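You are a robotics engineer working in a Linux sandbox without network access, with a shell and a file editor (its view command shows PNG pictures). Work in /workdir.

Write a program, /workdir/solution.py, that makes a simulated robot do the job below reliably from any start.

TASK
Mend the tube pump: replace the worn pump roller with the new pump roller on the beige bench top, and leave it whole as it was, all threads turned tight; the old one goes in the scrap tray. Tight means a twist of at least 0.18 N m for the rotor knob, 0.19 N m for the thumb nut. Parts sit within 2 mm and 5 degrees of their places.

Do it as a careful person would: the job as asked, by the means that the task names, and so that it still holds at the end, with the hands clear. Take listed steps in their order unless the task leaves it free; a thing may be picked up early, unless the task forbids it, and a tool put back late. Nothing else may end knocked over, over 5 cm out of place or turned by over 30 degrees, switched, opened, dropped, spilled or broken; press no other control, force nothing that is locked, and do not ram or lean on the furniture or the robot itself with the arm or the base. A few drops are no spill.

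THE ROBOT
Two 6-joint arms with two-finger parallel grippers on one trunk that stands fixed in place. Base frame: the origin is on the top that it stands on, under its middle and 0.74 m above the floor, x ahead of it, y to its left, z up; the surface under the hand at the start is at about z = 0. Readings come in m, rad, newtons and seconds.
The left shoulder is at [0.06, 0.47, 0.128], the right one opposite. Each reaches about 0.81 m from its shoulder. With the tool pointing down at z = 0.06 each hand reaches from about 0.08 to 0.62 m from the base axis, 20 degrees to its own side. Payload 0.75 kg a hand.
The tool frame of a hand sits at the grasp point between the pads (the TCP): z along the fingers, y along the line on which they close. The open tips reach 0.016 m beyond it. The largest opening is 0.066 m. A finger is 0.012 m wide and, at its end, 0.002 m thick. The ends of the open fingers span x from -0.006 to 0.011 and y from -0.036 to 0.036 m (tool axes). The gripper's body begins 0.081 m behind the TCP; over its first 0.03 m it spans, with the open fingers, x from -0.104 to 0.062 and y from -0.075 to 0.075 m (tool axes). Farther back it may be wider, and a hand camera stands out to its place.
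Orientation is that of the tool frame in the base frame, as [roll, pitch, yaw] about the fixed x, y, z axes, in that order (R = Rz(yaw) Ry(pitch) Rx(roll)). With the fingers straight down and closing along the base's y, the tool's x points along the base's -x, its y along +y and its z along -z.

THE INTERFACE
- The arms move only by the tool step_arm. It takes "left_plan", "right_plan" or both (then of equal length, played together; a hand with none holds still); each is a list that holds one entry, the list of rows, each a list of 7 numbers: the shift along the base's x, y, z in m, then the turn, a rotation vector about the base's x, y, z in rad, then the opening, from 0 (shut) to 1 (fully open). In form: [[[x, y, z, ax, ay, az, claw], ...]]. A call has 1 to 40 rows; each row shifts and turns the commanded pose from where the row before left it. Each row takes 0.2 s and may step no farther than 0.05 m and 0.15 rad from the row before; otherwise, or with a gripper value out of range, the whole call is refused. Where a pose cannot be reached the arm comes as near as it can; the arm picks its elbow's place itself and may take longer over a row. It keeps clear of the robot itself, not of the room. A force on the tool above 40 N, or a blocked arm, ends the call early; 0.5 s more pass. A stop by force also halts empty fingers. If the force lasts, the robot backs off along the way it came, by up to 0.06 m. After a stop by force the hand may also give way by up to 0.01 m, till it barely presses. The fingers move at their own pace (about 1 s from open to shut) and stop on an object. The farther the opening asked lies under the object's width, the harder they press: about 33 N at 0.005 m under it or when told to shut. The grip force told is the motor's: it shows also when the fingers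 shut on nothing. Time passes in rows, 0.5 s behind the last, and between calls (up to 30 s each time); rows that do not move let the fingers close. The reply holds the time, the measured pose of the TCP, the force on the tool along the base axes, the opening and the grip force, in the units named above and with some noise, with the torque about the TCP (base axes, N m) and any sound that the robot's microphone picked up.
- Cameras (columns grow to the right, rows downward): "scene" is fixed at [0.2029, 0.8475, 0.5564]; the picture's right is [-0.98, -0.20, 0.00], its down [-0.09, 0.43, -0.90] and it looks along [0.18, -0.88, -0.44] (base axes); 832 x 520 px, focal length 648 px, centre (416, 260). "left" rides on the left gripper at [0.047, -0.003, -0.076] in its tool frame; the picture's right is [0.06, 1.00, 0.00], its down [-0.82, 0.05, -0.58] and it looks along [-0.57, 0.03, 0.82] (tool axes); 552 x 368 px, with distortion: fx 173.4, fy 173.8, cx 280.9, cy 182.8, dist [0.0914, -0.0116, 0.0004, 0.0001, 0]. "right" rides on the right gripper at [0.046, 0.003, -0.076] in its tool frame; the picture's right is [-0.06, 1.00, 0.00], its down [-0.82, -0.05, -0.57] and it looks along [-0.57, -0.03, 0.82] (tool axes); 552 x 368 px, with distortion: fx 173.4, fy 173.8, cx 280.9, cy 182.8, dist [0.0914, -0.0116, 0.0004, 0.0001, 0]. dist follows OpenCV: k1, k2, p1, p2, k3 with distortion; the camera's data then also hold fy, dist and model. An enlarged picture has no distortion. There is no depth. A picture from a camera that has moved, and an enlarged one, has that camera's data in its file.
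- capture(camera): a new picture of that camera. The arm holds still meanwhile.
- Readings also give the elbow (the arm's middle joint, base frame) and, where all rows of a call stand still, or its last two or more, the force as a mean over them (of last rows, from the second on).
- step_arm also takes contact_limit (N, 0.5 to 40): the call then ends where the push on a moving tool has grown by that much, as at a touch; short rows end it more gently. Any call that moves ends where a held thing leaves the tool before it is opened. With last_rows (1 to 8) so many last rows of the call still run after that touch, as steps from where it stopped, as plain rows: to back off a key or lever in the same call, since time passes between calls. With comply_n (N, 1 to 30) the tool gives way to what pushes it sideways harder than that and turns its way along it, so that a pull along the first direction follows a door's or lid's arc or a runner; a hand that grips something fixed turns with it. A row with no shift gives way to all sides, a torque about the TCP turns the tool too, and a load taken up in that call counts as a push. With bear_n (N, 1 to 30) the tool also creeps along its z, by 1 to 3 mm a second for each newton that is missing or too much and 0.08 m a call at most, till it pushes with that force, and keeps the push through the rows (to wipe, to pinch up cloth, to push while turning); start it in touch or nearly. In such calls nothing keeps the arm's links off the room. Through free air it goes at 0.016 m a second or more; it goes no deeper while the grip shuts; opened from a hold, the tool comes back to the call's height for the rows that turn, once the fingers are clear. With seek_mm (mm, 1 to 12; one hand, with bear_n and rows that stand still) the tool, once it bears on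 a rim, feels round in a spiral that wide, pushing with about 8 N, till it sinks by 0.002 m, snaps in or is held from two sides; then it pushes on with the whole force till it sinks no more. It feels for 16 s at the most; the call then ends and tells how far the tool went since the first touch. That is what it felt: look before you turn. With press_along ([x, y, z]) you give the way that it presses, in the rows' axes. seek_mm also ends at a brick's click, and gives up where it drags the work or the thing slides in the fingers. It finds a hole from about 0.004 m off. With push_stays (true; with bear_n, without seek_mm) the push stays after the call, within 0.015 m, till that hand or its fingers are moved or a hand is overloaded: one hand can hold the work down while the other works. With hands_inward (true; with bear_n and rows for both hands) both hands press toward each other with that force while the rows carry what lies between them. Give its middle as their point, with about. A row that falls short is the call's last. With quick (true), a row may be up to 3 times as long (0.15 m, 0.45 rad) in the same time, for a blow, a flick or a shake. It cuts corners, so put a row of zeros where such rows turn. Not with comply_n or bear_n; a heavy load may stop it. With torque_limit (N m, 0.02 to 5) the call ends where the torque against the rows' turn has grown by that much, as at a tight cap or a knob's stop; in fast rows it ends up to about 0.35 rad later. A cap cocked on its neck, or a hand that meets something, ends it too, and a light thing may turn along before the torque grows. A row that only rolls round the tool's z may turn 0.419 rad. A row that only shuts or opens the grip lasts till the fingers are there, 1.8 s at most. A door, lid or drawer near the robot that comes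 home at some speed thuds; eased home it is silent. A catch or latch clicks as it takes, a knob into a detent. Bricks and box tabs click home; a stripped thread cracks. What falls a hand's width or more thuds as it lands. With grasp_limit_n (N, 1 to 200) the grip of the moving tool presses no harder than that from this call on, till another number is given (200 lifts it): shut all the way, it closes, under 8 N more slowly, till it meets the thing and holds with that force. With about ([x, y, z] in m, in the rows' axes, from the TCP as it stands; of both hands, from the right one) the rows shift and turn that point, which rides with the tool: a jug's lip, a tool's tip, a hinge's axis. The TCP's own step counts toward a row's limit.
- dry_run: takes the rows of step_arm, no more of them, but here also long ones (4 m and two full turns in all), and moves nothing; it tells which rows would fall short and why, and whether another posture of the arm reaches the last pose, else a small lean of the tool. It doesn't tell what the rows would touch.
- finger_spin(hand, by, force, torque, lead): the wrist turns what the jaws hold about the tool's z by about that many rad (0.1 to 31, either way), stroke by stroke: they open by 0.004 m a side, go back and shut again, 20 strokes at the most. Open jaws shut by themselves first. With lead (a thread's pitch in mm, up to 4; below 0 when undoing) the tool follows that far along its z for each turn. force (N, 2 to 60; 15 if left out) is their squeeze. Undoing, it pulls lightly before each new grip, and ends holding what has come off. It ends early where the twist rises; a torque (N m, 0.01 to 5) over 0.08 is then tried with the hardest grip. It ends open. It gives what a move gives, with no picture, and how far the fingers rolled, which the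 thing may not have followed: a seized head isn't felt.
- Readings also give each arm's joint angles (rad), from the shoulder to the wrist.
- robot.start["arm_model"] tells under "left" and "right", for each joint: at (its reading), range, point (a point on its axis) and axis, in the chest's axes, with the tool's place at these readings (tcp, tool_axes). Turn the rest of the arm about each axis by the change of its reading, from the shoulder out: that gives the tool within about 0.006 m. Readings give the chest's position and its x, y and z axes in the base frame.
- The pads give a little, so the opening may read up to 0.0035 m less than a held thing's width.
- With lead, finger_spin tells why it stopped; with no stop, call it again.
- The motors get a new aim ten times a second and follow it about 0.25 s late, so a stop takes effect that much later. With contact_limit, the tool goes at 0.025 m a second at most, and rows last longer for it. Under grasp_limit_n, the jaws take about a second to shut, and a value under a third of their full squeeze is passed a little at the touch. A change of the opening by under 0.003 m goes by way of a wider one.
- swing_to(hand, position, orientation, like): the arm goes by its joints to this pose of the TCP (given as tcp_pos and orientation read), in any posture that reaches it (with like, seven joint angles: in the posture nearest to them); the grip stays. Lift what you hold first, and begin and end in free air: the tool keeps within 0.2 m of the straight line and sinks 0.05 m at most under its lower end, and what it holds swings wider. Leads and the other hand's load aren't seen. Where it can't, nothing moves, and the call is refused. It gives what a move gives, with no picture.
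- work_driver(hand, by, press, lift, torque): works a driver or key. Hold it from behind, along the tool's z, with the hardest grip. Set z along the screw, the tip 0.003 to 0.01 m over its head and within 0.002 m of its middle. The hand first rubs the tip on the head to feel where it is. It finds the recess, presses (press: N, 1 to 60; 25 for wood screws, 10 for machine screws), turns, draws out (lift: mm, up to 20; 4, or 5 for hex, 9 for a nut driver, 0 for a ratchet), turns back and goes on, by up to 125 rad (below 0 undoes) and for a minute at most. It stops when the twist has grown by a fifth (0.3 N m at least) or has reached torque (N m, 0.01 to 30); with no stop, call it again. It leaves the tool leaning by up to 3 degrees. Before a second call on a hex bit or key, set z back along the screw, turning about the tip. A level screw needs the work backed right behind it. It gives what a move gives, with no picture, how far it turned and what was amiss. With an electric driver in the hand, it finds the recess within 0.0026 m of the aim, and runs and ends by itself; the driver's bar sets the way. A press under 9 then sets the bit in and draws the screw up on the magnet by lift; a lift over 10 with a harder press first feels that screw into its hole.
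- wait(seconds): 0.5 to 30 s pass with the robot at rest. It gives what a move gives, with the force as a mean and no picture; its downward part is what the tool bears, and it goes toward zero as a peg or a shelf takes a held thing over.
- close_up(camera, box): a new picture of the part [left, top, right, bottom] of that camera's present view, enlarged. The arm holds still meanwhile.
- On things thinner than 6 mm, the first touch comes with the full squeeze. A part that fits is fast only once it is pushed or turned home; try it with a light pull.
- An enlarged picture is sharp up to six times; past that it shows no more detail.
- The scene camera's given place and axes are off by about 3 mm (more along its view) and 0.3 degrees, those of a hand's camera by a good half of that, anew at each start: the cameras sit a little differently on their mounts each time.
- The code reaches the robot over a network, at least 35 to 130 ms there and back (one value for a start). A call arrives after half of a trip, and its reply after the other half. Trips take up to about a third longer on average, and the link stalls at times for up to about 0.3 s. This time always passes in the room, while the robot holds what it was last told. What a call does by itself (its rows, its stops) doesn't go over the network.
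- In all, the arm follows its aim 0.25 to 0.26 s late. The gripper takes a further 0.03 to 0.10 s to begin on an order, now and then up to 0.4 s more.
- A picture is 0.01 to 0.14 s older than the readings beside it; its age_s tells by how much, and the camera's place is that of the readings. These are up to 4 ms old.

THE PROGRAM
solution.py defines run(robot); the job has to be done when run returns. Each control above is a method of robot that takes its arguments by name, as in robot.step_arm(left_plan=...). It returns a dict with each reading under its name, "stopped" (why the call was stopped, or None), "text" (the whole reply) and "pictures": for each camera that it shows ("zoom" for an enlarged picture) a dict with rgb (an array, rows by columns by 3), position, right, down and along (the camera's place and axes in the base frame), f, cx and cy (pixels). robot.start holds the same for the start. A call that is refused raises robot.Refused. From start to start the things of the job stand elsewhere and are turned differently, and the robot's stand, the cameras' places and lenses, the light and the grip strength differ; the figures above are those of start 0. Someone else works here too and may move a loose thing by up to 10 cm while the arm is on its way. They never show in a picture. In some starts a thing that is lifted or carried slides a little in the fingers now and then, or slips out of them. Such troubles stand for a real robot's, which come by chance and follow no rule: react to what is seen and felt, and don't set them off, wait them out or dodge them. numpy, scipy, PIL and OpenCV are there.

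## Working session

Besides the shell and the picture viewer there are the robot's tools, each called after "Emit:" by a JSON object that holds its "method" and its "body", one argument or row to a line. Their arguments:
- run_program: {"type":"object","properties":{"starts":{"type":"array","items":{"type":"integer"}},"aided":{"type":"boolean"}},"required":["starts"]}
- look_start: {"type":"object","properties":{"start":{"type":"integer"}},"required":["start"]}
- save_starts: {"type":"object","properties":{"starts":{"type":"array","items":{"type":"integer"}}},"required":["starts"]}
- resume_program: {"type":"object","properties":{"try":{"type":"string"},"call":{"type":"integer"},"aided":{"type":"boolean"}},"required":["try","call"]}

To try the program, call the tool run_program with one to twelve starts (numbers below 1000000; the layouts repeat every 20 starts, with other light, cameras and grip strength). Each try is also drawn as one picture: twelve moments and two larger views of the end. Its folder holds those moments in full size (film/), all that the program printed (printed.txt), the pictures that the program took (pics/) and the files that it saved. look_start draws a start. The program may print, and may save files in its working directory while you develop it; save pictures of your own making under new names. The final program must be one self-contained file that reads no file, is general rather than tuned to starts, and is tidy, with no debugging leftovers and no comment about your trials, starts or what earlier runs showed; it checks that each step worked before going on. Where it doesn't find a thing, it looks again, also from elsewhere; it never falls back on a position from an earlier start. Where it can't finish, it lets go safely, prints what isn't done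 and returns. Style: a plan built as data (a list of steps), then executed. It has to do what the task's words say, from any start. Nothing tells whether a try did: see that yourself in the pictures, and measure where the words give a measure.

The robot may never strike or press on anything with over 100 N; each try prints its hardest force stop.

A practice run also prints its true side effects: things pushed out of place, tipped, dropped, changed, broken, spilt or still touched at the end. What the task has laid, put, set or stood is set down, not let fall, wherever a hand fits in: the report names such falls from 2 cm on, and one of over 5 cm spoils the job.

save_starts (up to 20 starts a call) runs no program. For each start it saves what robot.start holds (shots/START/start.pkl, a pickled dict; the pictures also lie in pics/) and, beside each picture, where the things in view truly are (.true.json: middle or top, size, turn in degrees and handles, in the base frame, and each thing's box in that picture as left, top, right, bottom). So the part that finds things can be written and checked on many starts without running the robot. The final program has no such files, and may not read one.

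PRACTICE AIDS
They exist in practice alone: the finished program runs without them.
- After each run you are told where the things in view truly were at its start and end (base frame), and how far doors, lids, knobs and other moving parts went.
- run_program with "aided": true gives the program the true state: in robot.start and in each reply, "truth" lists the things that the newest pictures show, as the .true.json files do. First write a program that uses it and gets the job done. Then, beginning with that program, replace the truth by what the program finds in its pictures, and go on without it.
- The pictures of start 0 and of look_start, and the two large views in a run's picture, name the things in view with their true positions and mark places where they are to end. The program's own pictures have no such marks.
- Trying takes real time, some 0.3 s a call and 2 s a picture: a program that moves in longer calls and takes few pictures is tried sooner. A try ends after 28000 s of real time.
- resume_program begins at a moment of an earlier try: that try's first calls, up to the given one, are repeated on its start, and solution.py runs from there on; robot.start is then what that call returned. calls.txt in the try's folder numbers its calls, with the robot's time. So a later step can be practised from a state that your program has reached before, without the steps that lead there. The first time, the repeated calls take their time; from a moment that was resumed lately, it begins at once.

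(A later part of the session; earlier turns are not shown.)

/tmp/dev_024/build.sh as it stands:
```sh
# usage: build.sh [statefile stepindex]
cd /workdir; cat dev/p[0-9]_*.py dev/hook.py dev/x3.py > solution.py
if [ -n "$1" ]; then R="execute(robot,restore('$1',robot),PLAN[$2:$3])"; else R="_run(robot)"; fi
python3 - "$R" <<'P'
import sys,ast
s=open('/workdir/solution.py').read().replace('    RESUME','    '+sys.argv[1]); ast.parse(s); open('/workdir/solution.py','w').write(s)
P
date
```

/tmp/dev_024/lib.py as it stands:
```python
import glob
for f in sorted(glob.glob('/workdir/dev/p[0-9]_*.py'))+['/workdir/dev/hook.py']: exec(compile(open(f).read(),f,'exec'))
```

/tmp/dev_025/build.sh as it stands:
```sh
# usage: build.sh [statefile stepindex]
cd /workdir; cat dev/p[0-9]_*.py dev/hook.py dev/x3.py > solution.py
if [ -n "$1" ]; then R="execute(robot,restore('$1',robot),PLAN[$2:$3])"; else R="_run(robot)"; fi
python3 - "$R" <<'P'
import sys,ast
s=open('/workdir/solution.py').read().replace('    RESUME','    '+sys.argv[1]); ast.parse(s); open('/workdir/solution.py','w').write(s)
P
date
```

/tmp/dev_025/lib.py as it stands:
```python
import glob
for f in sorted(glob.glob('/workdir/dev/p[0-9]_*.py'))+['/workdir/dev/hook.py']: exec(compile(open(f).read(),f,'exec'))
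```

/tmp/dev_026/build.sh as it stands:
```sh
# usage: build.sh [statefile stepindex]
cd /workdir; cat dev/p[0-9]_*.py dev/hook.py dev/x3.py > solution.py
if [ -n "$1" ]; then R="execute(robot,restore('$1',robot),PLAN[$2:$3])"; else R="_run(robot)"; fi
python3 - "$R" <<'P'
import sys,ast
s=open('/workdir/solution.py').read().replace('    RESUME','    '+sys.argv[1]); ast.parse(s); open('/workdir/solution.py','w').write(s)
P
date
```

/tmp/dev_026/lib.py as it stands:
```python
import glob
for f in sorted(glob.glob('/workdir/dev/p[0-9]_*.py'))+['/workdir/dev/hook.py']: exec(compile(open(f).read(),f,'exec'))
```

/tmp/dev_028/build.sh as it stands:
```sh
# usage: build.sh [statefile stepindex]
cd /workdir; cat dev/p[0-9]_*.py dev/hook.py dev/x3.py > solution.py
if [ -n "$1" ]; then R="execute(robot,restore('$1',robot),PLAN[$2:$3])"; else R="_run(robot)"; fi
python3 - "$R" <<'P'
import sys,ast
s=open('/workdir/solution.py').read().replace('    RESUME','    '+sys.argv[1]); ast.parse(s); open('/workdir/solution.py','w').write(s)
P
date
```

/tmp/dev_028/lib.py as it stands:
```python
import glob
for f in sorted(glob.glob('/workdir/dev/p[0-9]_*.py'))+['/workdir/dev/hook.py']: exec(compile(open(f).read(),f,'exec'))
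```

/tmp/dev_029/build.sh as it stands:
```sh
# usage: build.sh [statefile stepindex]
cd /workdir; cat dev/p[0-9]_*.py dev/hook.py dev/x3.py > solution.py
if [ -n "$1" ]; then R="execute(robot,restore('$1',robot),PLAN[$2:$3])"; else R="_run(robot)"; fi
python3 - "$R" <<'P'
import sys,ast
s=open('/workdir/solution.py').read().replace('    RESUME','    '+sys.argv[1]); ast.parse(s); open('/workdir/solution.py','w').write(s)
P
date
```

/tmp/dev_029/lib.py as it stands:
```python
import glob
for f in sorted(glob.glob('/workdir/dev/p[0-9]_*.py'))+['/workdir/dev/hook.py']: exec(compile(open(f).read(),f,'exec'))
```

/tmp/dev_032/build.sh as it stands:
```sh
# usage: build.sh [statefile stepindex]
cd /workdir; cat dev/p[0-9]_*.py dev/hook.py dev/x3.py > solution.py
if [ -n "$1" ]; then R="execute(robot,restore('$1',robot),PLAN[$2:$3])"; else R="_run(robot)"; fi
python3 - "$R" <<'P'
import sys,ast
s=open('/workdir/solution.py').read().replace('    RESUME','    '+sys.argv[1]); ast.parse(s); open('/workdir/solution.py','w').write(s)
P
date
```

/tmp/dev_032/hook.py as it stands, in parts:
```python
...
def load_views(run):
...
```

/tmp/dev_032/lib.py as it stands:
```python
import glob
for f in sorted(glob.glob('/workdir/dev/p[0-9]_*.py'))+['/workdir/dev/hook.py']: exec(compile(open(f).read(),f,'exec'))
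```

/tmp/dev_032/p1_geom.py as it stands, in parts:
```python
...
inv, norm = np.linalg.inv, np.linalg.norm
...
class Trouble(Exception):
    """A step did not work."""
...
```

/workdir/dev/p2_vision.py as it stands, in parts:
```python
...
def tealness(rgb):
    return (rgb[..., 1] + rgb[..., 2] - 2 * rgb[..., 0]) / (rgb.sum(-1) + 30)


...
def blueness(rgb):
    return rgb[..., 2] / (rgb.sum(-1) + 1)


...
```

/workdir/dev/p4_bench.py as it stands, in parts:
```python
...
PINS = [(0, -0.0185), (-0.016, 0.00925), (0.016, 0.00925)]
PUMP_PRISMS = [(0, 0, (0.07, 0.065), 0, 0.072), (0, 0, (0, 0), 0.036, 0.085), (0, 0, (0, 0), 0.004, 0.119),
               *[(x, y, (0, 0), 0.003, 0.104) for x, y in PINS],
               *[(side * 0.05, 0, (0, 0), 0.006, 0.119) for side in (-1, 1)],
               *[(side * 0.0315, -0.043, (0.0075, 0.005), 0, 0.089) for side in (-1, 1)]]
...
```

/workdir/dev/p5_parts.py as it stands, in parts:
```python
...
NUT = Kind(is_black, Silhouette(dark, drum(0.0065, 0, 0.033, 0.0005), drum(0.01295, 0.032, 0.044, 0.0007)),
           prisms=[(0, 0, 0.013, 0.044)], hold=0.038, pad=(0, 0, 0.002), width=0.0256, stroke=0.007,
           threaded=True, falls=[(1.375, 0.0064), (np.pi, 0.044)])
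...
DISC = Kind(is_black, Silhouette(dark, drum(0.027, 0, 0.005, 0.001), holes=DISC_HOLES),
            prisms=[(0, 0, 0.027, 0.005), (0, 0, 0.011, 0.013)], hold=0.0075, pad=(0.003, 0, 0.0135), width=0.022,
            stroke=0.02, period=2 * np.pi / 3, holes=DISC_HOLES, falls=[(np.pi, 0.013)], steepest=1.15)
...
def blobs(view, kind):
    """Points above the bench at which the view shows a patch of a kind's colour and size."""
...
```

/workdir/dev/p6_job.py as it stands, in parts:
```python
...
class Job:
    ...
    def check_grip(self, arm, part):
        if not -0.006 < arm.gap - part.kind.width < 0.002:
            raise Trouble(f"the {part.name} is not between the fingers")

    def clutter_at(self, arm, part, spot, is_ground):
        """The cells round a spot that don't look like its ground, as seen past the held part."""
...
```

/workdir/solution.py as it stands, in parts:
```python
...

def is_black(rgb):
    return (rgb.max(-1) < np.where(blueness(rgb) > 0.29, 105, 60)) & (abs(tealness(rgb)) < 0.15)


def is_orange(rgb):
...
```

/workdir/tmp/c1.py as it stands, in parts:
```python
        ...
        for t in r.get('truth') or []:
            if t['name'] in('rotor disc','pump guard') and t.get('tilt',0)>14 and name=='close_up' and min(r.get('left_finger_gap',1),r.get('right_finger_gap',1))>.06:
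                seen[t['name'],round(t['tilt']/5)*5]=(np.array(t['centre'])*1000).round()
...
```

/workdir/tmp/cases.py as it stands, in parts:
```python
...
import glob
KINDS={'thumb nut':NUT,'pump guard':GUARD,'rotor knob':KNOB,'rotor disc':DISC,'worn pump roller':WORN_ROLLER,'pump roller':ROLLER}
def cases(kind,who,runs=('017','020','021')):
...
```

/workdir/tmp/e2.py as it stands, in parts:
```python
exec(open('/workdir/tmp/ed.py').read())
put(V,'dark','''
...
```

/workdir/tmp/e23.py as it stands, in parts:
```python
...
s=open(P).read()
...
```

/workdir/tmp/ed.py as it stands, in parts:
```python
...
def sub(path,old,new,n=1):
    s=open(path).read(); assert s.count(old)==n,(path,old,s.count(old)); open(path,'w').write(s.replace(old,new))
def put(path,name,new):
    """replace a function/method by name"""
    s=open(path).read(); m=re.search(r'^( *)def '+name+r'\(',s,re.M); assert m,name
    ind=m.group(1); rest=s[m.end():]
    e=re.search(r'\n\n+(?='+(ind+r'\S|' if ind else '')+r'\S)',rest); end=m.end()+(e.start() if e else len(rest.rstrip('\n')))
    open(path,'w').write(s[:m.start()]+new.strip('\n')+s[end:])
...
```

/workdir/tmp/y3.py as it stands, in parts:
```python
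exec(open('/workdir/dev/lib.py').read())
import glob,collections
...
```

```bash
cd /workdir; cat > tmp/e3.py <<'E'
exec(open('/workdir/tmp/ed.py').read())
sub(B,'''               *[(x, y, (0, 0), 0.003, 0.104) for x, y in PINS],
''','')
sub(J,'''< 0.002:
            raise Trouble(f"the {part.name} is not between''','''< 0.002:
            if part.untidy:
                arm.dead_ends.append(arm.pose)
            raise Trouble(f"the {part.name} is not between''')
E
python3 tmp/e3.py; cat > tmp/y4.py <<'E'
exec(open('/workdir/dev/lib.py').read())
import glob
# blob regression for is_black: old against new on the survey views of run 026
new=is_black
old=lambda rgb:(rgb.max(-1) < np.where(blueness(rgb) > 0.29, 105, 60)) & (abs(tealness(rgb)) < 0.15)
for run in ['runs/032_start269','runs/032_start264','runs/032_start260','runs/032_start274']:
    vs=load_views(run); tot=np.zeros((2,2,2),int)
    for v in vs:
        if v.focal>200 or not v.truth: continue
        for k,(K,nm) in enumerate(((DISC,'rotor disc'),(NUT,'thumb nut'))):
            T=[np.array(t['centre']) for t in v.truth if t['name']==nm and t['centre'][2]<.04]
            for j,c in enumerate((old,new)):
                for p in blobs(v,replace(K,colour=c)):
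                    if abs(p[1])<.56: tot[k,j,int(not any(norm((p-t)[:2])<.03 for t in T))]+=1
    print(run,'disc old/new [true,false]',tot[0].tolist(),'nut',tot[1].tolist())
E
python3 tmp/y4.py
```

```text
runs/032_start269 disc old/new [true,false] [[14, 43], [17, 48]] nut [[39, 28], [39, 34]]
runs/032_start264 disc old/new [true,false] [[12, 45], [12, 44]] nut [[35, 19], [35, 21]]
runs/032_start260 disc old/new [true,false] [[10, 56], [10, 58]] nut [[39, 40], [38, 50]]
runs/032_start274 disc old/new [true,false] [[21, 42], [23, 42]] nut [[42, 34], [42, 41]]
```

```bash
cd /workdir; cat > tmp/e4.py <<'E'
exec(open('/workdir/tmp/ed.py').read())
put(V,'is_black','''
def is_black(rgb):
    return (rgb.max(-1) < np.where(blueness(rgb) > 0.29, 105, 60)) & (abs(tealness(rgb)) < 0.15)
''')
E
python3 tmp/e4.py; diff -r /tmp/dev_032 dev | grep -v "^Only" | head -90; sh dev/build.sh; python3 -m pyflakes solution.py 2>&1 | head; python3 -c "
import importlib.util as u; s=u.spec_from_file_location('s','/workdir/solution.py'); m=u.module_from_spec(s); import sys; sys.modules['s']=m; s.loader.exec_module(m); print(len(m.PLAN), m.DISC_HOLES)"
```

```text
diff -r /tmp/dev_032/p2_vision.py dev/p2_vision.py
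131c131
< def dark(inner, outer):
---
> def darker(inner, outer):
133c133,138
<     return contrast * (inner.max(-1) < 125) * (tealness(inner) < 0.1)
---
>     return contrast * (tealness(inner) < 0.1)
> 
> 
> def dark(inner, outer):
>     """Black plastic, whose gloss is a neutral grey, whereas a shadow on the bench is brownish."""
>     return darker(inner, outer) * (inner.max(-1) < np.where(blueness(inner) > 0.305, 145, 100))
137c142
<     return dark(0.7 * inner, 0.7 * outer) / 0.7
---
>     return darker(inner, outer) * (inner.max(-1) < 178)
diff -r /tmp/dev_032/p4_bench.py dev/p4_bench.py
7a8
> PINS = [(0, -0.0185), (-0.016, 0.00925), (0.016, 0.00925)]
diff -r /tmp/dev_032/p5_parts.py dev/p5_parts.py
108c108
<         if best < 0.4 or fit.share < 0.4:
---
>         if best < 0.5 or fit.share < (0.43 if self.holes else 0.58):
141c141
< DISC_HOLES = [(0.0035, 0.005, x, y) for x, y in ((0, -0.0185), (-0.016, 0.00925), (0.016, 0.00925))]
---
> DISC_HOLES = [(0.0035, 0.005, x, y) for x, y in PINS]
diff -r /tmp/dev_032/p6_job.py dev/p6_job.py
18c18
<         front = upright(0, -0.0185, 0.076)
---
>         front, left, right = (upright(x, y, 0.076) for x, y in PINS)
23c23
<             Part("left roller", ROLLER, upright(-0.016, 0.00925, 0.076)), Part("right roller", ROLLER, upright(0.016, 0.00925, 0.076)),
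---
>             Part("left roller", ROLLER, left), Part("right roller", ROLLER, right),
102c102
<             if self.sight(arm, part, guess, 0.03, 0.7 if part.kind is GUARD else 0.55):
---
>             if self.sight(arm, part, guess, 0.03, 0.7):
220a221,222
>             if part.untidy:
>                 arm.dead_ends.append(arm.pose)
384a387
>         arm.dead_ends.append(part.pose @ grip)
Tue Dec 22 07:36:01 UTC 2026
python3.13: No module named pyflakes
17 [(0.0035, 0.005, 0, -0.0185), (0.0035, 0.005, -0.016, 0.00925), (0.0035, 0.005, 0.016, 0.00925)]
```

Emit:
{"method": "run_program", "body": {
  "starts": [312,313,314,315,316,317,318,319,321,326,330,325]
}}

```text
start 312: the program ran to its end; ended at 1032 s after 779 calls; force stops 0; side effects: none; picture: runs/033_start312/film.png
truly, at the start (base frame, m): pump roller middle [0.156, 0.159, 0.011], turned -167.0 degrees; pump roller middle [0.279, 0.034, 0.087], turned -90.0 degrees; pump roller middle [0.279, 0.066, 0.087], turned -90.0 degrees; rotor disc middle [0.27, 0.05, 0.105], turned -90.0 degrees; pump guard middle [0.27, 0.05, 0.124], turned -90.0 degrees; rotor knob middle [0.27, 0.05, 0.122], turned -90.0 degrees; thumb nut middle [0.27, 0.1, 0.134], turned -90.0 degrees; thumb nut middle [0.27, 0.0, 0.134], turned -90.0 degrees; worn pump roller middle [0.252, 0.05, 0.087], turned -90.0 degrees; pump scrap top [0.19, -0.139, 0.004], turned -53.0 degrees; pump drive middle [0.27, 0.05, 0.06], turned -90.0 degrees; leaflet middle [0.495, 0.19, 0.133], turned -85.0 degrees; scrap tray middle [0.19, -0.139, 0.014], turned -53.0 degrees
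truly, at the end (base frame, m): pump roller middle [0.252, 0.05, 0.087], turned -110.0 degrees; pump roller middle [0.279, 0.034, 0.087], turned -90.0 degrees; pump roller middle [0.279, 0.066, 0.087], turned -90.0 degrees; rotor disc middle [0.27, 0.05, 0.105], turned -91.0 degrees; pump guard middle [0.269, 0.05, 0.124], turned -90.0 degrees; rotor knob middle [0.27, 0.05, 0.122], turned -76.0 degrees; thumb nut middle [0.27, 0.1, 0.134], turned 64.0 degrees; thumb nut middle [0.27, 0.0, 0.134], turned -33.0 degrees; worn pump roller middle [0.189, -0.137, 0.015], turned -22.0 degrees; pump scrap top [0.19, -0.139, 0.004], turned -53.0 degrees; pinion middle [0.23, -0.41, 0.011], turned -88.0 degrees; clamp finger middle [0.35, -0.45, 0.018], turned -96.0 degrees; scrap tray middle [0.19, -0.139, 0.014], turned -53.0 degrees; pump drive middle [0.27, 0.05, 0.06], turned -90.0 degrees; leaflet middle [0.495, 0.19, 0.133], turned -85.0 degrees
calls | 779 | t | 1032 | The pump is mended.

start 313: the program ran to its end; ended at 1228 s after 951 calls; force stops 0; side effects: none; picture: runs/033_start313/film.png
truly, at the start (base frame, m): pump roller middle [0.282, 0.227, 0.011], turned 60.0 degrees; rotor disc middle [0.32, 0.05, 0.105], turned -90.0 degrees; pump guard middle [0.32, 0.05, 0.124], turned -90.0 degrees; rotor knob middle [0.32, 0.05, 0.122], turned -90.0 degrees; thumb nut middle [0.32, 0.1, 0.134], turned -90.0 degrees; thumb nut middle [0.32, 0.0, 0.134], turned -90.0 degrees; worn pump roller middle [0.301, 0.05, 0.087], turned -90.0 degrees; pump scrap top [0.25, -0.159, 0.004], turned -90.0 degrees; pump drive middle [0.32, 0.05, 0.06], turned -90.0 degrees; scrap tray middle [0.25, -0.159, 0.014], turned -90.0 degrees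; leaflet middle [0.551, 0.106, 0.133], turned -88.0 degrees
truly, at the end (base frame, m): pump roller middle [0.302, 0.05, 0.087], turned 92.0 degrees; pump roller middle [0.329, 0.034, 0.087], turned -89.0 degrees; rotor disc middle [0.32, 0.051, 0.105], turned -89.0 degrees; pump guard middle [0.32, 0.05, 0.124], turned -89.0 degrees; rotor knob middle [0.32, 0.05, 0.122], turned -5.0 degrees; thumb nut middle [0.32, 0.1, 0.134], turned -30.0 degrees; thumb nut middle [0.321, 0.0, 0.134], turned 11.0 degrees; worn pump roller middle [0.249, -0.16, 0.015], turned -122.0 degrees; pump scrap top [0.25, -0.159, 0.004], turned -90.0 degrees; pinion middle [0.28, -0.41, 0.011], turned -88.0 degrees; scrap tray middle [0.25, -0.159, 0.014], turned -90.0 degrees; clamp finger middle [0.4, -0.45, 0.018], turned -96.0 degrees; pump drive middle [0.32, 0.05, 0.06], turned -89.0 degrees
calls | 951 | t | 1228 | Trouble: the left arm stopped: stopped in row 8 (left hand): the held thing left the tool; the commanded pose  | The pump is mended.

start 314: the program ran to its end; ended at 1174 s after 908 calls; force stops 0; side effects: none; picture: runs/033_start314/film.png
truly, at the start (base frame, m): pump roller middle [0.317, 0.16, 0.011], turned 169.0 degrees; pump roller middle [0.329, 0.034, 0.087], turned -90.0 degrees; pump roller middle [0.329, 0.066, 0.087], turned -90.0 degrees; rotor disc middle [0.32, 0.05, 0.105], turned -90.0 degrees; pump guard middle [0.32, 0.05, 0.124], turned -90.0 degrees; rotor knob middle [0.32, 0.05, 0.122], turned -90.0 degrees; thumb nut middle [0.32, 0.1, 0.134], turned -90.0 degrees; thumb nut middle [0.32, 0.0, 0.134], turned -90.0 degrees; worn pump roller middle [0.302, 0.05, 0.087], turned -90.0 degrees; pump scrap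 top [0.327, -0.215, 0.004], turned -94.0 degrees; pump drive middle [0.32, 0.05, 0.06], turned -90.0 degrees; leaflet middle [0.514, 0.181, 0.133], turned -94.0 degrees; scrap tray middle [0.327, -0.215, 0.014], turned -94.0 degrees; pinion middle [0.28, -0.41, 0.011], turned -88.0 degrees
truly, at the end (base frame, m): pump roller middle [0.301, 0.05, 0.087], turned -147.0 degrees; pump roller middle [0.329, 0.066, 0.087], turned -91.0 degrees; rotor disc middle [0.319, 0.05, 0.105], turned -91.0 degrees; pump guard middle [0.319, 0.05, 0.124], turned -90.0 degrees; rotor knob middle [0.319, 0.05, 0.122], turned -47.0 degrees; thumb nut middle [0.32, 0.1, 0.134], turned 5.0 degrees; thumb nut middle [0.319, 0.0, 0.134], turned 59.0 degrees; worn pump roller middle [0.33, -0.218, 0.015], turned -124.0 degrees; pump scrap top [0.327, -0.215, 0.004], turned -94.0 degrees; pinion middle [0.28, -0.41, 0.011], turned -88.0 degrees; scrap tray middle [0.327, -0.215, 0.014], turned -94.0 degrees; clamp finger middle [0.4, -0.45, 0.018], turned -96.0 degrees; pump drive middle [0.319, 0.05, 0.06], turned -91.0 degrees
calls | 908 | t | 1174 | The pump is mended.

start 315: the program ran to its end; ended at 1095 s after 817 calls; force stops 0; side effects: none; picture: runs/033_start315/film.png
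truly, at the start (base frame, m): pump roller middle [0.209, -0.084, 0.011], turned 8.0 degrees; pump roller middle [0.329, 0.034, 0.087], turned -90.0 degrees; rotor disc middle [0.32, 0.05, 0.105], turned -90.0 degrees; pump guard middle [0.32, 0.05, 0.124], turned -90.0 degrees; rotor knob middle [0.32, 0.05, 0.122], turned -90.0 degrees; thumb nut middle [0.32, 0.1, 0.134], turned -90.0 degrees; thumb nut middle [0.32, 0.0, 0.134], turned -90.0 degrees; worn pump roller middle [0.301, 0.05, 0.087], turned -90.0 degrees; pump scrap top [0.347, -0.194, 0.004], turned -114.0 degrees; pump drive middle [0.32, 0.05, 0.06], turned -90.0 degrees; scrap tray middle [0.347, -0.194, 0.014], turned -114.0 degrees; leaflet middle [0.54, 0.026, 0.133], turned -88.0 degrees; pinion middle [0.28, -0.41, 0.011], turned -88.0 degrees; clamp finger middle [0.4, -0.45, 0.018], turned -96.0 degrees
truly, at the end (base frame, m): pump roller middle [0.302, 0.051, 0.087], turned -156.0 degrees; pump roller middle [0.33, 0.036, 0.087], turned -89.0 degrees; rotor disc middle [0.32, 0.051, 0.105], turned -89.0 degrees; pump guard middle [0.32, 0.051, 0.124], turned -89.0 degrees; rotor knob middle [0.32, 0.051, 0.122], turned 13.0 degrees; thumb nut middle [0.32, 0.101, 0.134], turned -11.0 degrees; thumb nut middle [0.321, 0.001, 0.134], turned -117.0 degrees; worn pump roller middle [0.345, -0.192, 0.015], turned -130.0 degrees; pump scrap top [0.347, -0.194, 0.004], turned -114.0 degrees; pinion middle [0.28, -0.41, 0.011], turned -88.0 degrees; clamp finger middle [0.4, -0.45, 0.018], turned -96.0 degrees; scrap tray middle [0.347, -0.194, 0.014], turned -114.0 degrees; pump drive middle [0.32, 0.051, 0.06], turned -89.0 degrees
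calls | 817 | t | 1095 | The pump is mended.

start 316: the program ran to its end; ended at 1103 s after 792 calls; force stops 0; side effects: none; picture: runs/033_start316/film.png
truly, at the start (base frame, m): pump roller middle [0.427, 0.114, 0.011], turned 60.0 degrees; pump roller middle [0.379, 0.016, 0.087], turned -90.0 degrees; rotor disc middle [0.37, 0.0, 0.105], turned -90.0 degrees; pump guard middle [0.37, 0.0, 0.124], turned -90.0 degrees; rotor knob middle [0.37, 0.0, 0.122], turned -90.0 degrees; thumb nut middle [0.37, 0.05, 0.134], turned -90.0 degrees; thumb nut middle [0.37, -0.05, 0.134], turned -90.0 degrees; worn pump roller middle [0.351, 0.0, 0.087], turned -90.0 degrees; pump scrap top [0.38, -0.155, 0.004], turned -108.0 degrees; pump drive middle [0.37, 0.0, 0.06], turned -90.0 degrees; scrap tray middle [0.38, -0.155, 0.014], turned -108.0 degrees; leaflet middle [0.591, 0.082, 0.133], turned -91.0 degrees
truly, at the end (base frame, m): pump roller middle [0.352, 0.0, 0.087], turned 152.0 degrees; pump roller middle [0.38, -0.016, 0.087], turned -90.0 degrees; pump roller middle [0.379, 0.016, 0.087], turned -90.0 degrees; rotor disc middle [0.37, 0.0, 0.105], turned -89.0 degrees; pump guard middle [0.37, -0.001, 0.124], turned -89.0 degrees; rotor knob middle [0.37, 0.0, 0.122], turned -11.0 degrees; thumb nut middle [0.37, 0.05, 0.134], turned -84.0 degrees; thumb nut middle [0.371, -0.05, 0.134], turned -17.0 degrees; worn pump roller middle [0.378, -0.152, 0.015], turned -76.0 degrees; pinion middle [0.33, -0.46, 0.011], turned -88.0 degrees; scrap tray middle [0.38, -0.154, 0.014], turned -108.0 degrees
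calls | 792 | t | 1102 | The pump is mended.

start 317: the program ran to its end; ended at 1060 s after 813 calls; force stops 0; side effects: none; picture: runs/033_start317/film.png
truly, at the start (base frame, m): pump roller middle [0.322, 0.188, 0.011], turned -97.0 degrees; pump roller middle [0.329, 0.034, 0.087], turned -90.0 degrees; pump roller middle [0.329, 0.066, 0.087], turned -90.0 degrees; rotor disc middle [0.32, 0.05, 0.105], turned -90.0 degrees; pump guard middle [0.32, 0.05, 0.124], turned -90.0 degrees; rotor knob middle [0.32, 0.05, 0.122], turned -90.0 degrees; thumb nut middle [0.32, 0.1, 0.134], turned -90.0 degrees; thumb nut middle [0.32, 0.0, 0.134], turned -90.0 degrees; worn pump roller middle [0.302, 0.05, 0.087], turned -90.0 degrees; pump scrap top [0.365, -0.217, 0.004], turned -83.0 degrees; pump drive middle [0.32, 0.05, 0.06], turned -90.0 degrees; scrap tray middle [0.365, -0.217, 0.014], turned -83.0 degrees; leaflet middle [0.555, 0.081, 0.133], turned -87.0 degrees; pinion middle [0.28, -0.41, 0.011], turned -88.0 degrees
truly, at the end (base frame, m): pump roller middle [0.301, 0.051, 0.087], turned -141.0 degrees; pump roller middle [0.329, 0.067, 0.087], turned -90.0 degrees; rotor disc middle [0.32, 0.051, 0.105], turned -90.0 degrees; pump guard middle [0.319, 0.052, 0.124], turned -90.0 degrees; rotor knob middle [0.32, 0.051, 0.122], turned -3.0 degrees; thumb nut middle [0.319, 0.101, 0.134], turned 31.0 degrees; thumb nut middle [0.32, 0.001, 0.134], turned 41.0 degrees; worn pump roller middle [0.368, -0.218, 0.015], turned 66.0 degrees; pump scrap top [0.365, -0.217, 0.004], turned -83.0 degrees; pinion middle [0.28, -0.41, 0.011], turned -88.0 degrees; scrap tray middle [0.365, -0.217, 0.014], turned -83.0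 degrees; clamp finger middle [0.4, -0.45, 0.018], turned -96.0 degrees; pump drive middle [0.32, 0.051, 0.06], turned -89.0 degrees
calls | 813 | t | 1060 | The pump is mended.

start 318: the program ran to its end; ended at 1127 s after 835 calls; force stops 0; side effects: none; picture: runs/033_start318/film.png
truly, at the start (base frame, m): pump roller middle [0.272, 0.177, 0.011], turned 57.0 degrees; pump roller middle [0.379, 0.034, 0.087], turned -90.0 degrees; rotor disc middle [0.37, 0.05, 0.105], turned -90.0 degrees; pump guard middle [0.37, 0.05, 0.124], turned -90.0 degrees; rotor knob middle [0.37, 0.05, 0.122], turned -90.0 degrees; thumb nut middle [0.37, 0.1, 0.134], turned -90.0 degrees; thumb nut middle [0.37, 0.0, 0.134], turned -90.0 degrees; worn pump roller middle [0.352, 0.05, 0.087], turned -90.0 degrees; pump scrap top [0.404, -0.157, 0.004], turned -109.0 degrees; pump drive middle [0.37, 0.05, 0.06], turned -90.0 degrees; scrap tray middle [0.404, -0.157, 0.014], turned -109.0 degrees; leaflet middle [0.586, 0.063, 0.133], turned -93.0 degrees; pinion middle [0.33, -0.41, 0.011], turned -88.0 degrees
truly, at the end (base frame, m): pump roller middle [0.351, 0.05, 0.087], turned 132.0 degrees; pump roller middle [0.378, 0.033, 0.087], turned -91.0 degrees; rotor disc middle [0.369, 0.049, 0.105], turned -91.0 degrees; pump guard middle [0.369, 0.049, 0.124], turned -91.0 degrees; rotor knob middle [0.369, 0.049, 0.122], turned 0.0 degrees; thumb nut middle [0.37, 0.099, 0.134], turned -140.0 degrees; thumb nut middle [0.369, -0.001, 0.134], turned 33.0 degrees; worn pump roller middle [0.404, -0.155, 0.015], turned -110.0 degrees; pump scrap top [0.404, -0.157, 0.004], turned -109.0 degrees; pinion middle [0.33, -0.41, 0.011],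 turned -88.0 degrees
calls | 835 | t | 1127 | The pump is mended.

start 319: the program ran to its end; ended at 1066 s after 783 calls; force stops 0; side effects: none; picture: runs/033_start319/film.png
truly, at the start (base frame, m): pump roller middle [0.23, 0.186, 0.011], turned 51.0 degrees; pump roller middle [0.279, -0.016, 0.087], turned -90.0 degrees; rotor disc middle [0.27, 0.0, 0.105], turned -90.0 degrees; pump guard middle [0.27, 0.0, 0.124], turned -90.0 degrees; rotor knob middle [0.27, 0.0, 0.122], turned -90.0 degrees; thumb nut middle [0.27, 0.05, 0.134], turned -90.0 degrees; thumb nut middle [0.27, -0.05, 0.134], turned -90.0 degrees; worn pump roller middle [0.251, 0.0, 0.087], turned -90.0 degrees; pump scrap top [0.231, -0.175, 0.004], turned -84.0 degrees; leaflet middle [0.474, 0.104, 0.133], turned -90.0 degrees; pump drive middle [0.27, 0.0, 0.06], turned -90.0 degrees; scrap tray middle [0.231, -0.175, 0.014], turned -84.0 degrees
truly, at the end (base frame, m): pump roller middle [0.251, 0.0, 0.087], turned 120.0 degrees; pump roller middle [0.28, -0.016, 0.087], turned -90.0 degrees; rotor disc middle [0.27, 0.0, 0.105], turned -91.0 degrees; pump guard middle [0.27, 0.001, 0.124], turned -90.0 degrees; rotor knob middle [0.27, 0.0, 0.122], turned -21.0 degrees; thumb nut middle [0.27, 0.05, 0.134], turned -1.0 degrees; thumb nut middle [0.27, -0.05, 0.134], turned -17.0 degrees; worn pump roller middle [0.23, -0.172, 0.015], turned -89.0 degrees; pump scrap top [0.231, -0.175, 0.004], turned -84.0 degrees; pinion middle [0.23, -0.46, 0.011], turned -88.0 degrees; scrap tray middle [0.231, -0.175, 0.014], turned -84.0 degrees
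calls | 783 | t | 1066 | The pump is mended.

start 321: the program ran to its end; ended at 1175 s after 868 calls; force stops 1, the hardest at 40 N; side effects: none; picture: runs/033_start321/film.png
truly, at the start (base frame, m): pump roller middle [0.237, 0.035, 0.011], turned -130.0 degrees; pump roller middle [0.379, -0.016, 0.087], turned -90.0 degrees; rotor disc middle [0.37, 0.0, 0.105], turned -90.0 degrees; pump guard middle [0.37, 0.0, 0.124], turned -90.0 degrees; rotor knob middle [0.37, 0.0, 0.122], turned -90.0 degrees; thumb nut middle [0.37, 0.05, 0.134], turned -90.0 degrees; thumb nut middle [0.37, -0.05, 0.134], turned -90.0 degrees; worn pump roller middle [0.351, 0.0, 0.087], turned -90.0 degrees; pump scrap top [0.314, -0.197, 0.004], turned -128.0 degrees; pump drive middle [0.37, 0.0, 0.06], turned -90.0 degrees; scrap tray middle [0.314, -0.197, 0.014], turned -128.0 degrees; leaflet middle [0.568, 0.123, 0.133], turned -95.0 degrees
truly, at the end (base frame, m): pump roller middle [0.352, -0.001, 0.087], turned -9.0 degrees; pump roller middle [0.379, -0.017, 0.087], turned -91.0 degrees; rotor disc middle [0.37, -0.001, 0.105], turned -91.0 degrees; pump guard middle [0.37, -0.001, 0.124], turned -91.0 degrees; rotor knob middle [0.37, -0.001, 0.122], turned -24.0 degrees; thumb nut middle [0.371, 0.049, 0.134], turned -18.0 degrees; thumb nut middle [0.369, -0.051, 0.134], turned 1.0 degrees; worn pump roller middle [0.316, -0.196, 0.015], turned -96.0 degrees; pump scrap top [0.314, -0.197, 0.004], turned -128.0 degrees; pinion middle [0.33, -0.46, 0.011], turned -88.0 degrees; scrap tray middle [0.314, -0.197, 0.014], turned -128.0 degrees
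calls | 868 | t | 1175 | Trouble: the right arm stopped: stopped in row 1 (right hand): the force on the tool passed its limit at 40 N  | The pump is mended.

start 326: the program ran to its end; ended at 1106 s after 792 calls; force stops 0; side effects: none; picture: runs/033_start326/film.png
truly, at the start (base frame, m): pump roller middle [0.336, 0.129, 0.011], turned -48.0 degrees; pump roller middle [0.379, -0.016, 0.087], turned -90.0 degrees; pump roller middle [0.379, 0.016, 0.087], turned -90.0 degrees; rotor disc middle [0.37, 0.0, 0.105], turned -90.0 degrees; pump guard middle [0.37, 0.0, 0.124], turned -90.0 degrees; rotor knob middle [0.37, 0.0, 0.122], turned -90.0 degrees; thumb nut middle [0.37, 0.05, 0.134], turned -90.0 degrees; thumb nut middle [0.37, -0.05, 0.134], turned -90.0 degrees; worn pump roller middle [0.351, 0.0, 0.087], turned -90.0 degrees; pump scrap top [0.328, -0.194, 0.004], turned -95.0 degrees; pump drive middle [0.37, 0.0, 0.06], turned -90.0 degrees; scrap tray middle [0.328, -0.194, 0.014], turned -95.0 degrees; leaflet middle [0.6, 0.02, 0.133], turned -85.0 degrees
truly, at the end (base frame, m): pump roller middle [0.351, 0.0, 0.087], turned 54.0 degrees; pump roller middle [0.379, -0.017, 0.087], turned -90.0 degrees; pump roller middle [0.379, 0.015, 0.087], turned -90.0 degrees; rotor disc middle [0.37, 0.0, 0.105], turned -90.0 degrees; pump guard middle [0.37, 0.0, 0.124], turned -90.0 degrees; rotor knob middle [0.37, 0.0, 0.122], turned -1.0 degrees; thumb nut middle [0.37, 0.05, 0.134], turned 0.0 degrees; thumb nut middle [0.37, -0.05, 0.134], turned -1.0 degrees; worn pump roller middle [0.329, -0.195, 0.015], turned -63.0 degrees; pump scrap top [0.328, -0.194, 0.004], turned -95.0 degrees; pinion middle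 [0.33, -0.46, 0.011], turned -88.0 degrees; scrap tray middle [0.328, -0.194, 0.014], turned -95.0 degrees; clamp finger middle [0.45, -0.5, 0.018], turned -96.0 degrees
calls | 792 | t | 1106 | The pump is mended.

start 330: the program ran to its end; ended at 1065 s after 784 calls; force stops 0; side effects: none; picture: runs/033_start330/film.png
truly, at the start (base frame, m): pump roller middle [0.23, 0.203, 0.011], turned -136.0 degrees; pump roller middle [0.379, 0.016, 0.087], turned -90.0 degrees; rotor disc middle [0.37, 0.0, 0.105], turned -90.0 degrees; pump guard middle [0.37, 0.0, 0.124], turned -90.0 degrees; rotor knob middle [0.37, 0.0, 0.122], turned -90.0 degrees; thumb nut middle [0.37, 0.05, 0.134], turned -90.0 degrees; thumb nut middle [0.37, -0.05, 0.134], turned -90.0 degrees; worn pump roller middle [0.351, 0.0, 0.087], turned -90.0 degrees; pump scrap top [0.336, -0.172, 0.004], turned -53.0 degrees; pump drive middle [0.37, 0.0, 0.06], turned -90.0 degrees; scrap tray middle [0.336, -0.172, 0.014], turned -53.0 degrees; leaflet middle [0.556, 0.106, 0.133], turned -91.0 degrees
truly, at the end (base frame, m): pump roller middle [0.352, -0.001, 0.087], turned -61.0 degrees; pump roller middle [0.379, -0.017, 0.087], turned -91.0 degrees; pump roller middle [0.38, 0.015, 0.087], turned -91.0 degrees; rotor disc middle [0.37, -0.001, 0.105], turned -91.0 degrees; pump guard middle [0.37, -0.002, 0.124], turned -91.0 degrees; rotor knob middle [0.37, -0.001, 0.122], turned -27.0 degrees; thumb nut middle [0.371, 0.049, 0.134], turned 5.0 degrees; thumb nut middle [0.37, -0.051, 0.134], turned 9.0 degrees; worn pump roller middle [0.337, -0.174, 0.015], turned -25.0 degrees; pump scrap top [0.336, -0.172, 0.004], turned -53.0 degrees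; scrap tray middle [0.336, -0.172, 0.014], turned -53.0 degrees; clamp finger middle [0.45, -0.5, 0.018], turned -96.0 degrees
calls | 784 | t | 1065 | The pump is mended.

start 325: the program ran to its end; ended at 1342 s after 994 calls; force stops 0; side effects: none; picture: runs/033_start325/film.png
truly, at the start (base frame, m): pump roller middle [0.285, 0.039, 0.011], turned 176.0 degrees; pump roller middle [0.209, 0.097, 0.087], turned -135.0 degrees; rotor disc middle [0.191, 0.092, 0.105], turned -135.0 degrees; pump guard middle [0.191, 0.092, 0.124], turned -135.0 degrees; rotor knob middle [0.191, 0.092, 0.122], turned -135.0 degrees; thumb nut middle [0.226, 0.127, 0.134], turned -135.0 degrees; thumb nut middle [0.156, 0.057, 0.134], turned -135.0 degrees; worn pump roller middle [0.178, 0.105, 0.087], turned -135.0 degrees; pump scrap top [0.026, -0.132, 0.004], turned -143.0 degrees; pump drive middle [0.191, 0.092, 0.06], turned -135.0 degrees; leaflet middle [0.43, -0.011, 0.133], turned -133.0 degrees; leaflet middle [0.577, -0.294, 0.133], turned 45.0 degrees; clamp finger middle [0.581, -0.595, 0.018], turned 45.0 degrees
truly, at the end (base frame, m): pump roller middle [0.176, 0.105, 0.087], turned -1.0 degrees; pump roller middle [0.207, 0.097, 0.087], turned -134.0 degrees; rotor disc middle [0.189, 0.092, 0.105], turned -135.0 degrees; pump guard middle [0.189, 0.091, 0.124], turned -134.0 degrees; rotor knob middle [0.189, 0.092, 0.122], turned 53.0 degrees; thumb nut middle [0.224, 0.128, 0.134], turned -61.0 degrees; thumb nut middle [0.155, 0.056, 0.134], turned -160.0 degrees; worn pump roller middle [0.026, -0.131, 0.015], turned -174.0 degrees; pump scrap top [0.026, -0.132, 0.004], turned -143.0 degrees; pump drive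 middle [0.189, 0.092, 0.06], turned -134.0 degrees; scrap tray middle [0.026, -0.132, 0.014], turned -143.0 degrees; clamp finger middle [-0.106, -0.318, 0.018], turned -141.0 degrees
calls | 994 | t | 1342 | Trouble: the right nut is not between the fingers | Trouble: the right arm stopped: stopped in row 1 (left hand): the held thing left the tool; the commanded pose | Trouble: the right arm stopped: stopped in row 12 (right hand): the held thing left the tool; the commanded po | The pump is mended.
```

```bash
cd /workdir; rm -rf /tmp/dev_033; cp -r dev /tmp/dev_033; n=$(grep -n "^Trouble" runs/033_start321/trace.txt | head -1 | cut -d: -f1); sed -n "$((n-25)),$((n+12))p" runs/033_start321/trace.txt | cut -c1-230; cat tmp/w4.py
```

```text
      v87 fit_held 0.56/55 moved [-0.5, 0.5, -1.1] [0.0, 0.4, 0.0]
      v87 fit_held 0.64/62 moved [-0.2, 0.3, -0.4] [-0.4, -0.4, -0.0]
      v87 fit_held 0.47/47 moved [-0.8, 0.8, -0.7] [-0.4, 0.8, 0.0]
      v87 fit_held 0.57/54 moved [-0.2, 0.5, 0.5] [-1.7, -1.9, 0.0]
      v87 fit_held 0.63/61 moved [-0.1, 0.2, 0.1] [0.8, 0.4, 0.0]
[421-431 t601] pick(knob) right
      v88 fit_pump 0.91/171 moved [-1.0, 0.4, 0.4] [-0.0, 0.1, 0.1]
      v89 fit_held 0.64/62 moved [-0.2, 0.1, 0.4] [0.3, 0.3, -0.0]
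      v89 fit_held 0.64/62 moved [-0.2, 0.1, 0.4] [0.3, 0.4, 0.0]
      v89 fit_held 0.65/65 moved [-0.2, 0.1, -0.2] [0.2, 0.7, -0.0]
      v89 fit_held 0.64/63 moved [0.0, 0.0, 1.1] [-1.3, -1.1, 0.0]
      v89 fit_held 0.56/56 moved [-0.5, 0.3, -0.0] [-0.1, 0.8, -0.0]
      v89 fit_held 0.51/49 moved [-0.1, 0.2, 2.0] [-2.8, -2.3, 0.0]
      v89 fit_held 0.67/66 moved [-0.1, 0.1, 0.1] [0.1, 0.3, 0.0]
      v90 fit_pump 0.84/160 moved [0.9, -0.3, -0.7] [-0.0, 0.0, -0.1]
      v91 fit_held 0.63/62 moved [-0.1, 0.1, 0.1] [-0.1, 0.1, -0.0]
      v91 fit_held 0.63/62 moved [-0.1, 0.1, 0.1] [-0.2, 0.1, -0.0]
      v91 fit_held 0.64/64 moved [-0.1, 0.0, -0.6] [0.4, 0.6, -0.0]
      v91 fit_held 0.61/59 moved [0.1, -0.1, 0.8] [-1.3, -1.3, 0.0]
      v91 fit_held 0.52/52 moved [-0.4, 0.2, -0.5] [-0.2, 0.9, -0.0]
      v91 fit_held 0.46/45 moved [-0.1, 0.4, 1.7] [-2.4, -2.3, 0.0]
      v91 fit_held 0.63/62 moved [-0.0, -0.0, 0.0] [-0.1, 0.1, -0.0]
   ! 445 stopped in row 1 (right hand): the force on the tool passed its limit at 40 N (the readings are from after the stop); the commanded pose is now the measured one stopped in row 1 (right hand): the force on the tool passed 
[439-445 t615] touch_down(right knob) RAISED Trouble the right arm stopped: stopped in row 1 (right hand): the force on the tool passed its limit at 40 N (the readings are from after the stop); the commanded pose is now the measur
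[431-445 t615] insert(right knob) RAISED Trouble the right arm stopped: stopped in row 1 (right hand): the force on the tool passed its limit at 40 N (the readings are from after the stop); the commanded pose is now the measured o
Trouble: the right arm stopped: stopped in row 1 (right hand): the force on the tool passed its limit at 40 N (the readings are from after the stop); the commanded pose is now the measured one
[445-447 t616] comes_up(right) True F[-1.0, -3.0, -2.0] gap 25.9
[447-447 t616] parking_spot(right knob) [144.0, -96.0, 0.0] tilt [0.0, 0.0] yaw 134.8 F[-1.0, -3.0, -2.0] gap 25.9
      clutter 0
      v93 fit_held 0.70/68 moved [0.1, 0.0, -0.9] [0.2, 0.1, 0.0]
      v93 fit_held 0.71/69 moved [0.1, -0.0, -0.9] [0.2, 0.0, 0.0]
      v93 fit_held 0.62/62 moved [-0.2, 0.2, -1.5] [1.1, 1.2, -0.0]
      v93 fit_held 0.65/63 moved [0.2, 0.1, 0.1] [-0.6, -1.8, 0.0]
      v93 fit_held 0.52/52 moved [-0.4, 0.3, -1.8] [0.7, 0.9, -0.2]
      v93 fit_held 0.62/59 moved [0.0, 0.2, 1.0] [-2.3, -3.0, 0.1]
      v93 fit_held 0.70/69 moved [0.0, 0.0, 0.0] [0.0, -0.2, -0.0]
[453-458 t629] lower(right knob) 0.0001 F[-0.0, -1.0, 9.0] gap 25.9
      v94 fit_resting 0.75/90 moved [-0.0, 0.2, 1.2] [-0.0, -0.0, 0.0]
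exec(open('/workdir/dev/lib.py').read())
import sys
log=pickle.load(open(sys.argv[1]+'/log.pkl','rb')); a,b=int(sys.argv[2]),int(sys.argv[3]); s=sys.argv[4]
for n,name,k,r in log:
    if a<=n<=b and s+'_tcp_pos' in r:
        rows=np.array(k.get(s+'_plan',[[[0]*7]])[0]); tot=rows.sum(0)
        print(n,name,len(rows),mm(tot[:3]),dg(tot[3:6]),'claw',round(rows[-1,6],2),'->',mm(r[s+'_tcp_pos']),'F',np.round(r[s+'_ft_force']).tolist(),'T',r[s+'_torque'],'gap',mm(r[s+'_finger_gap']),extra(r)[:80])
```

```bash
cd /workdir; for s in 325 313; do echo "--- $s"; grep -n -B7 -A3 "^Trouble" runs/033_start$s/trace.txt | cut -c1-200; done
```

```text
--- 325
64-      v36 fit_held 0.89/81 moved [-0.5, -0.2, -1.9] [-0.1, -1.3, -0.0]
65-      v36 fit_held 0.91/82 moved [-0.0, -0.0, -0.1] [0.0, -0.1, -0.0]
66-[108-158 t254] pick(right nut) left
67-[158-158 t254] parking_spot(left right nut) [296.0, 192.0, 0.0] tilt [0.0, 0.0] yaw 40.2 F[0.0, -0.0, -2.0] gap 24.3
68-      clutter 0
69-   ! 161 None heard: thud
70-[160-161 t262] set_down(left right nut) RAISED Trouble the right nut is not between the fingers F[-0.0, -1.0, 1.0] gap 17.4
71:Trouble: the right nut is not between the fingers
72-   ! 162 stopped in row 1 (left hand): the held thing left the tool; the commanded pose is now the measured one stopped in row 1 (left hand): the held thing left the tool; the commanded pose is now
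73-[161-162 t263] free_hands() RAISED Trouble the right arm stopped: stopped in row 1 (left hand): the held thing left the tool; the commanded pose is now the measured one
74:Trouble: the right arm stopped: stopped in row 1 (left hand): the held thing left the tool; the commanded pose is now the measured one
75-[162-165 t269] free_hands() 
76-===== look_round
77-      v38 calibrate_mount 0.92/88 moved [0.0, -0.0, -0.0] [-0.0, -0.0, 0.0]
--
203-[324-324 t503] best_grip(worn roller) 1.9381 right [1.5, 5.7, 25.9] tilt [-3.7, -13.7] yaw -105.0
204-[324-324 t503] best_grip(worn roller) 1.9381 right [1.5, 5.7, 25.9] tilt [-3.7, -13.7] yaw -105.0
205-      v75 fit_pump 0.73/198 moved [1.9, -1.4, 0.1] [-0.2, 0.3, -0.0]
206-      v76 fit_held 1.00/79 moved [0.1, 0.2, 0.2] [0.2, 0.1, 0.0]
207-      v76 fit_held 1.00/79 moved [-0.0, -0.0, 0.0] [0.0, -0.0, 0.0]
208-[324-340 t531] pick(worn roller) right
209-   ! 341 stopped in row 12 (right hand): the held thing left the tool; the commanded pose is now the measured one heard: thud | stopped in row 12 (right hand): the held thing left the tool; the co
210:Trouble: the right arm stopped: stopped in row 12 (right hand): the held thing left the tool; the commanded pose is now the measured one
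211-[341-344 t540] free_hands() 
212-===== look_round
213-      v77 calibrate_mount 0.94/90 moved [0.1, 0.0, -0.1] [-0.0, -0.0, 0.0]
--- 313
260-      v82 fit_resting 0.99/151 moved [-0.1, 0.8, -0.6] [-0.0, -0.0, -0.0]
261-[417-418 t568] sight(left disc) True F[-1.0, -1.0, 1.0] gap 41.7
262-      v83 fit_held 0.83/138 moved [0.4, -0.2, 0.6] [-2.0, -0.1, 0.8]
263-      v83 fit_held 0.84/138 moved [-0.0, -0.0, 0.1] [-0.2, -0.1, 0.9]
264-[414-427 t577] pick(disc) left
265-   ! 428 stopped in row 8 (left hand): the held thing left the tool; the commanded pose is now the measured one stopped in row 8 (left hand): the held thing left the tool; the commanded pose is no
266-[427-428 t579] insert(left disc) RAISED Trouble the left arm stopped: stopped in row 8 (left hand): the held thing left the tool; the commanded pose is now the measured one F[2.0, -1.0, 0.0] gap 0
267:Trouble: the left arm stopped: stopped in row 8 (left hand): the held thing left the tool; the commanded pose is now the measured one
268-[428-431 t584] free_hands() 
269-===== look_round
270-      v96 fit_resting 1.00/52 moved [4.8, -0.0, -0.1] [-0.0, -0.0, 0.0]
```

```bash
cd /workdir; python3 tmp/w4.py runs/033_start321 431 448 right | cut -c1-220; echo; python3 tmp/w4.py runs/033_start325 156 165 left | cut -c1-220; python3 - <<'E'
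import pickle
log=pickle.load(open('/workdir/runs/033_start321/log.pkl','rb'))
import numpy as np
for n,name,k,r in log:
    if 436<=n<=446 and 'right_joint angles' in r: print(n,np.round(r['right_joint angles'],3))
E
```

```text
432 step_arm 15 [224.6, 97.9, 129.9] [2.0, -1.0, -51.4] claw 0.0 -> [368.1, 4.2, 169.7] F [-0.0, -2.0, -1.0] T [0.06, 0.0, 0.01] gap 25.9 
433 step_arm 9 [0.0, 0.0, 0.0] [-3.6, -15.5, 188.5] claw 0.0 -> [369.0, 4.5, 159.5] F [-1.0, -0.0, -2.0] T [0.07, -0.08, -0.01] gap 25.9 
436 step_arm 1 [0.3, -7.7, 0.0] [1.8, 2.8, 0.2] claw 0.0 -> [370.8, -4.7, 157.4] F [3.0, 5.0, 1.0] T [-0.02, 0.04, 0.01] gap 25.9 
437 step_arm 1 [-1.6, 1.9, -0.0] [0.5, 0.5, -0.1] claw 0.0 -> [368.8, -1.6, 156.2] F [3.0, 6.0, 0.0] T [-0.07, 0.02, -0.02] gap 25.9 
440 step_arm 1 [0.1, -2.0, -4.4] [-0.6, -0.0, -0.4] claw 0.0 -> [368.2, -3.1, 152.8] F [5.0, 5.0, 1.0] T [-0.02, 0.06, 0.06] gap 25.9 
441 step_arm 1 [0.6, -0.5, 0.0] [-0.1, -0.2, -0.1] claw 0.0 -> [368.0, -3.9, 152.7] F [-0.0, -0.0, -1.0] T [0.05, 0.0, -0.02] gap 25.9 
442 step_arm 1 [0.7, 0.3, -0.0] [0.1, -0.2, -0.0] claw 0.0 -> [368.3, -4.2, 153.3] F [-1.0, -0.0, -2.0] T [0.05, -0.06, 0.0] gap 25.9 
443 step_arm 1 [0.4, 0.5, -2.4] [0.2, -0.1, -0.0] claw 0.0 -> [369.8, -3.3, 155.7] F [2.0, 3.0, 1.0] T [-0.03, 0.06, -0.05] gap 25.9 
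444 step_arm 1 [-1.1, -0.4, -4.2] [-0.1, 0.3, -0.0] claw 0.0 -> [369.3, -4.1, 145.8] F [4.0, 6.0, 1.0] T [-0.07, 0.06, 0.0] gap 25.9 
445 step_arm 1 [-0.5, 0.6, 2.8] [0.2, 0.1, -0.0] claw 0.0 -> [369.9, -3.1, 145.0] F [2.0, 2.0, 2.0] T [-0.04, 0.02, 0.03] gap 25.9 stopped in row 1 (right hand): the force on the tool passed its limit at 40 N (t
446 step_arm 1 [0.0, 0.0, 2.0] [0.0, 0.0, 0.0] claw 0.0 -> [369.7, -3.1, 144.9] F [1.0, 3.0, 1.0] T [-0.01, -0.12, -0.05] gap 26.0 
447 step_arm 1 [0.0, 0.0, 2.0] [0.0, 0.0, 0.0] claw 0.0 -> [369.1, -3.5, 149.2] F [-1.0, -3.0, -2.0] T [0.05, -0.07, 0.0] gap 25.9 
448 step_arm 19 [-227.0, -93.9, 15.4] [-7.7, 12.0, -131.2] claw 0.0 -> [144.6, -96.8, 165.2] F [1.0, 1.0, 0.0] T [0.05, -0.03, -0.03] gap 25.9 

156 step_arm 1 [0.0, 0.0, 0.0] [0.0, 0.0, 0.0] claw 0.0 -> [159.0, 55.4, 161.8] F [-0.0, 2.0, -1.0] T [-0.05, -0.04, -0.06] gap 24.3 
157 step_arm 4 [0.0, 0.1, 20.8] [0.0, 0.1, 0.2] claw 0.0 -> [158.7, 55.3, 178.2] F [0.0, -0.0, -2.0] T [-0.06, -0.05, -0.03] gap 24.3 
159 step_arm 25 [139.2, 136.5, 24.1] [5.8, 6.4, -184.2] claw 0.0 -> [297.5, 186.5, 208.5] F [2.0, -3.0, 1.0] T [0.09, 0.08, 0.01] gap 24.1 
161 step_arm 5 [-0.4, 5.2, -129.4] [-3.4, -0.8, -1.6] claw 0.0 -> [295.8, 193.1, 88.3] F [-0.0, -1.0, 1.0] T [0.03, 0.0, -0.02] gap 17.4 heard: thud
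162 step_arm 1 [0, 0, 0] [0.0, 0.0, 0.0] claw 0 -> [294.8, 192.9, 86.4] F [-1.0, 1.0, -1.0] T [-0.07, -0.03, 0.0] gap 0.0 stopped in row 1 (left hand): the held thing left the tool; the commanded pose i
163 step_arm 1 [0, 0, 0] [0.0, 0.0, 0.0] claw 0 -> [294.9, 192.8, 86.5] F [0.0, 0.0, -1.0] T [-0.05, -0.07, 0.0] gap 0.0 
164 step_arm 1 [0.0, 0.0, 0.0] [0.0, 0.0, 0.0] claw 0.44 -> [295.6, 193.4, 86.7] F [0.0, -1.0, -0.0] T [0.03, 0.02, 0.02] gap 28.9 
165 step_arm 16 [0.9, -0.0, 231.3] [0.0, -0.2, 2.4] claw 0.44 -> [296.8, 191.5, 316.5] F [-3.0, 2.0, -2.0] T [-0.07, -0.04, 0.0] gap 28.9 
436 [ 0.953  0.831  0.     0.504  0.084  1.775 -2.868]
437 [ 0.953  0.827  0.     0.517  0.103  1.759 -2.868]
440 [ 0.953  0.82   0.     0.541  0.101  1.751 -2.864]
441 [ 0.953  0.813  0.     0.553  0.098  1.744 -2.864]
442 [ 0.953  0.813  0.     0.553  0.096  1.745 -2.864]
443 [ 0.953  0.813  0.     0.545  0.093  1.744 -2.864]
444 [ 0.953  0.806  0.     0.592  0.093  1.714 -2.864]
445 [ 0.955  0.805  0.     0.597  0.087  1.703 -2.864]
446 [ 0.955  0.803  0.     0.599  0.087  1.703 -2.864]
```

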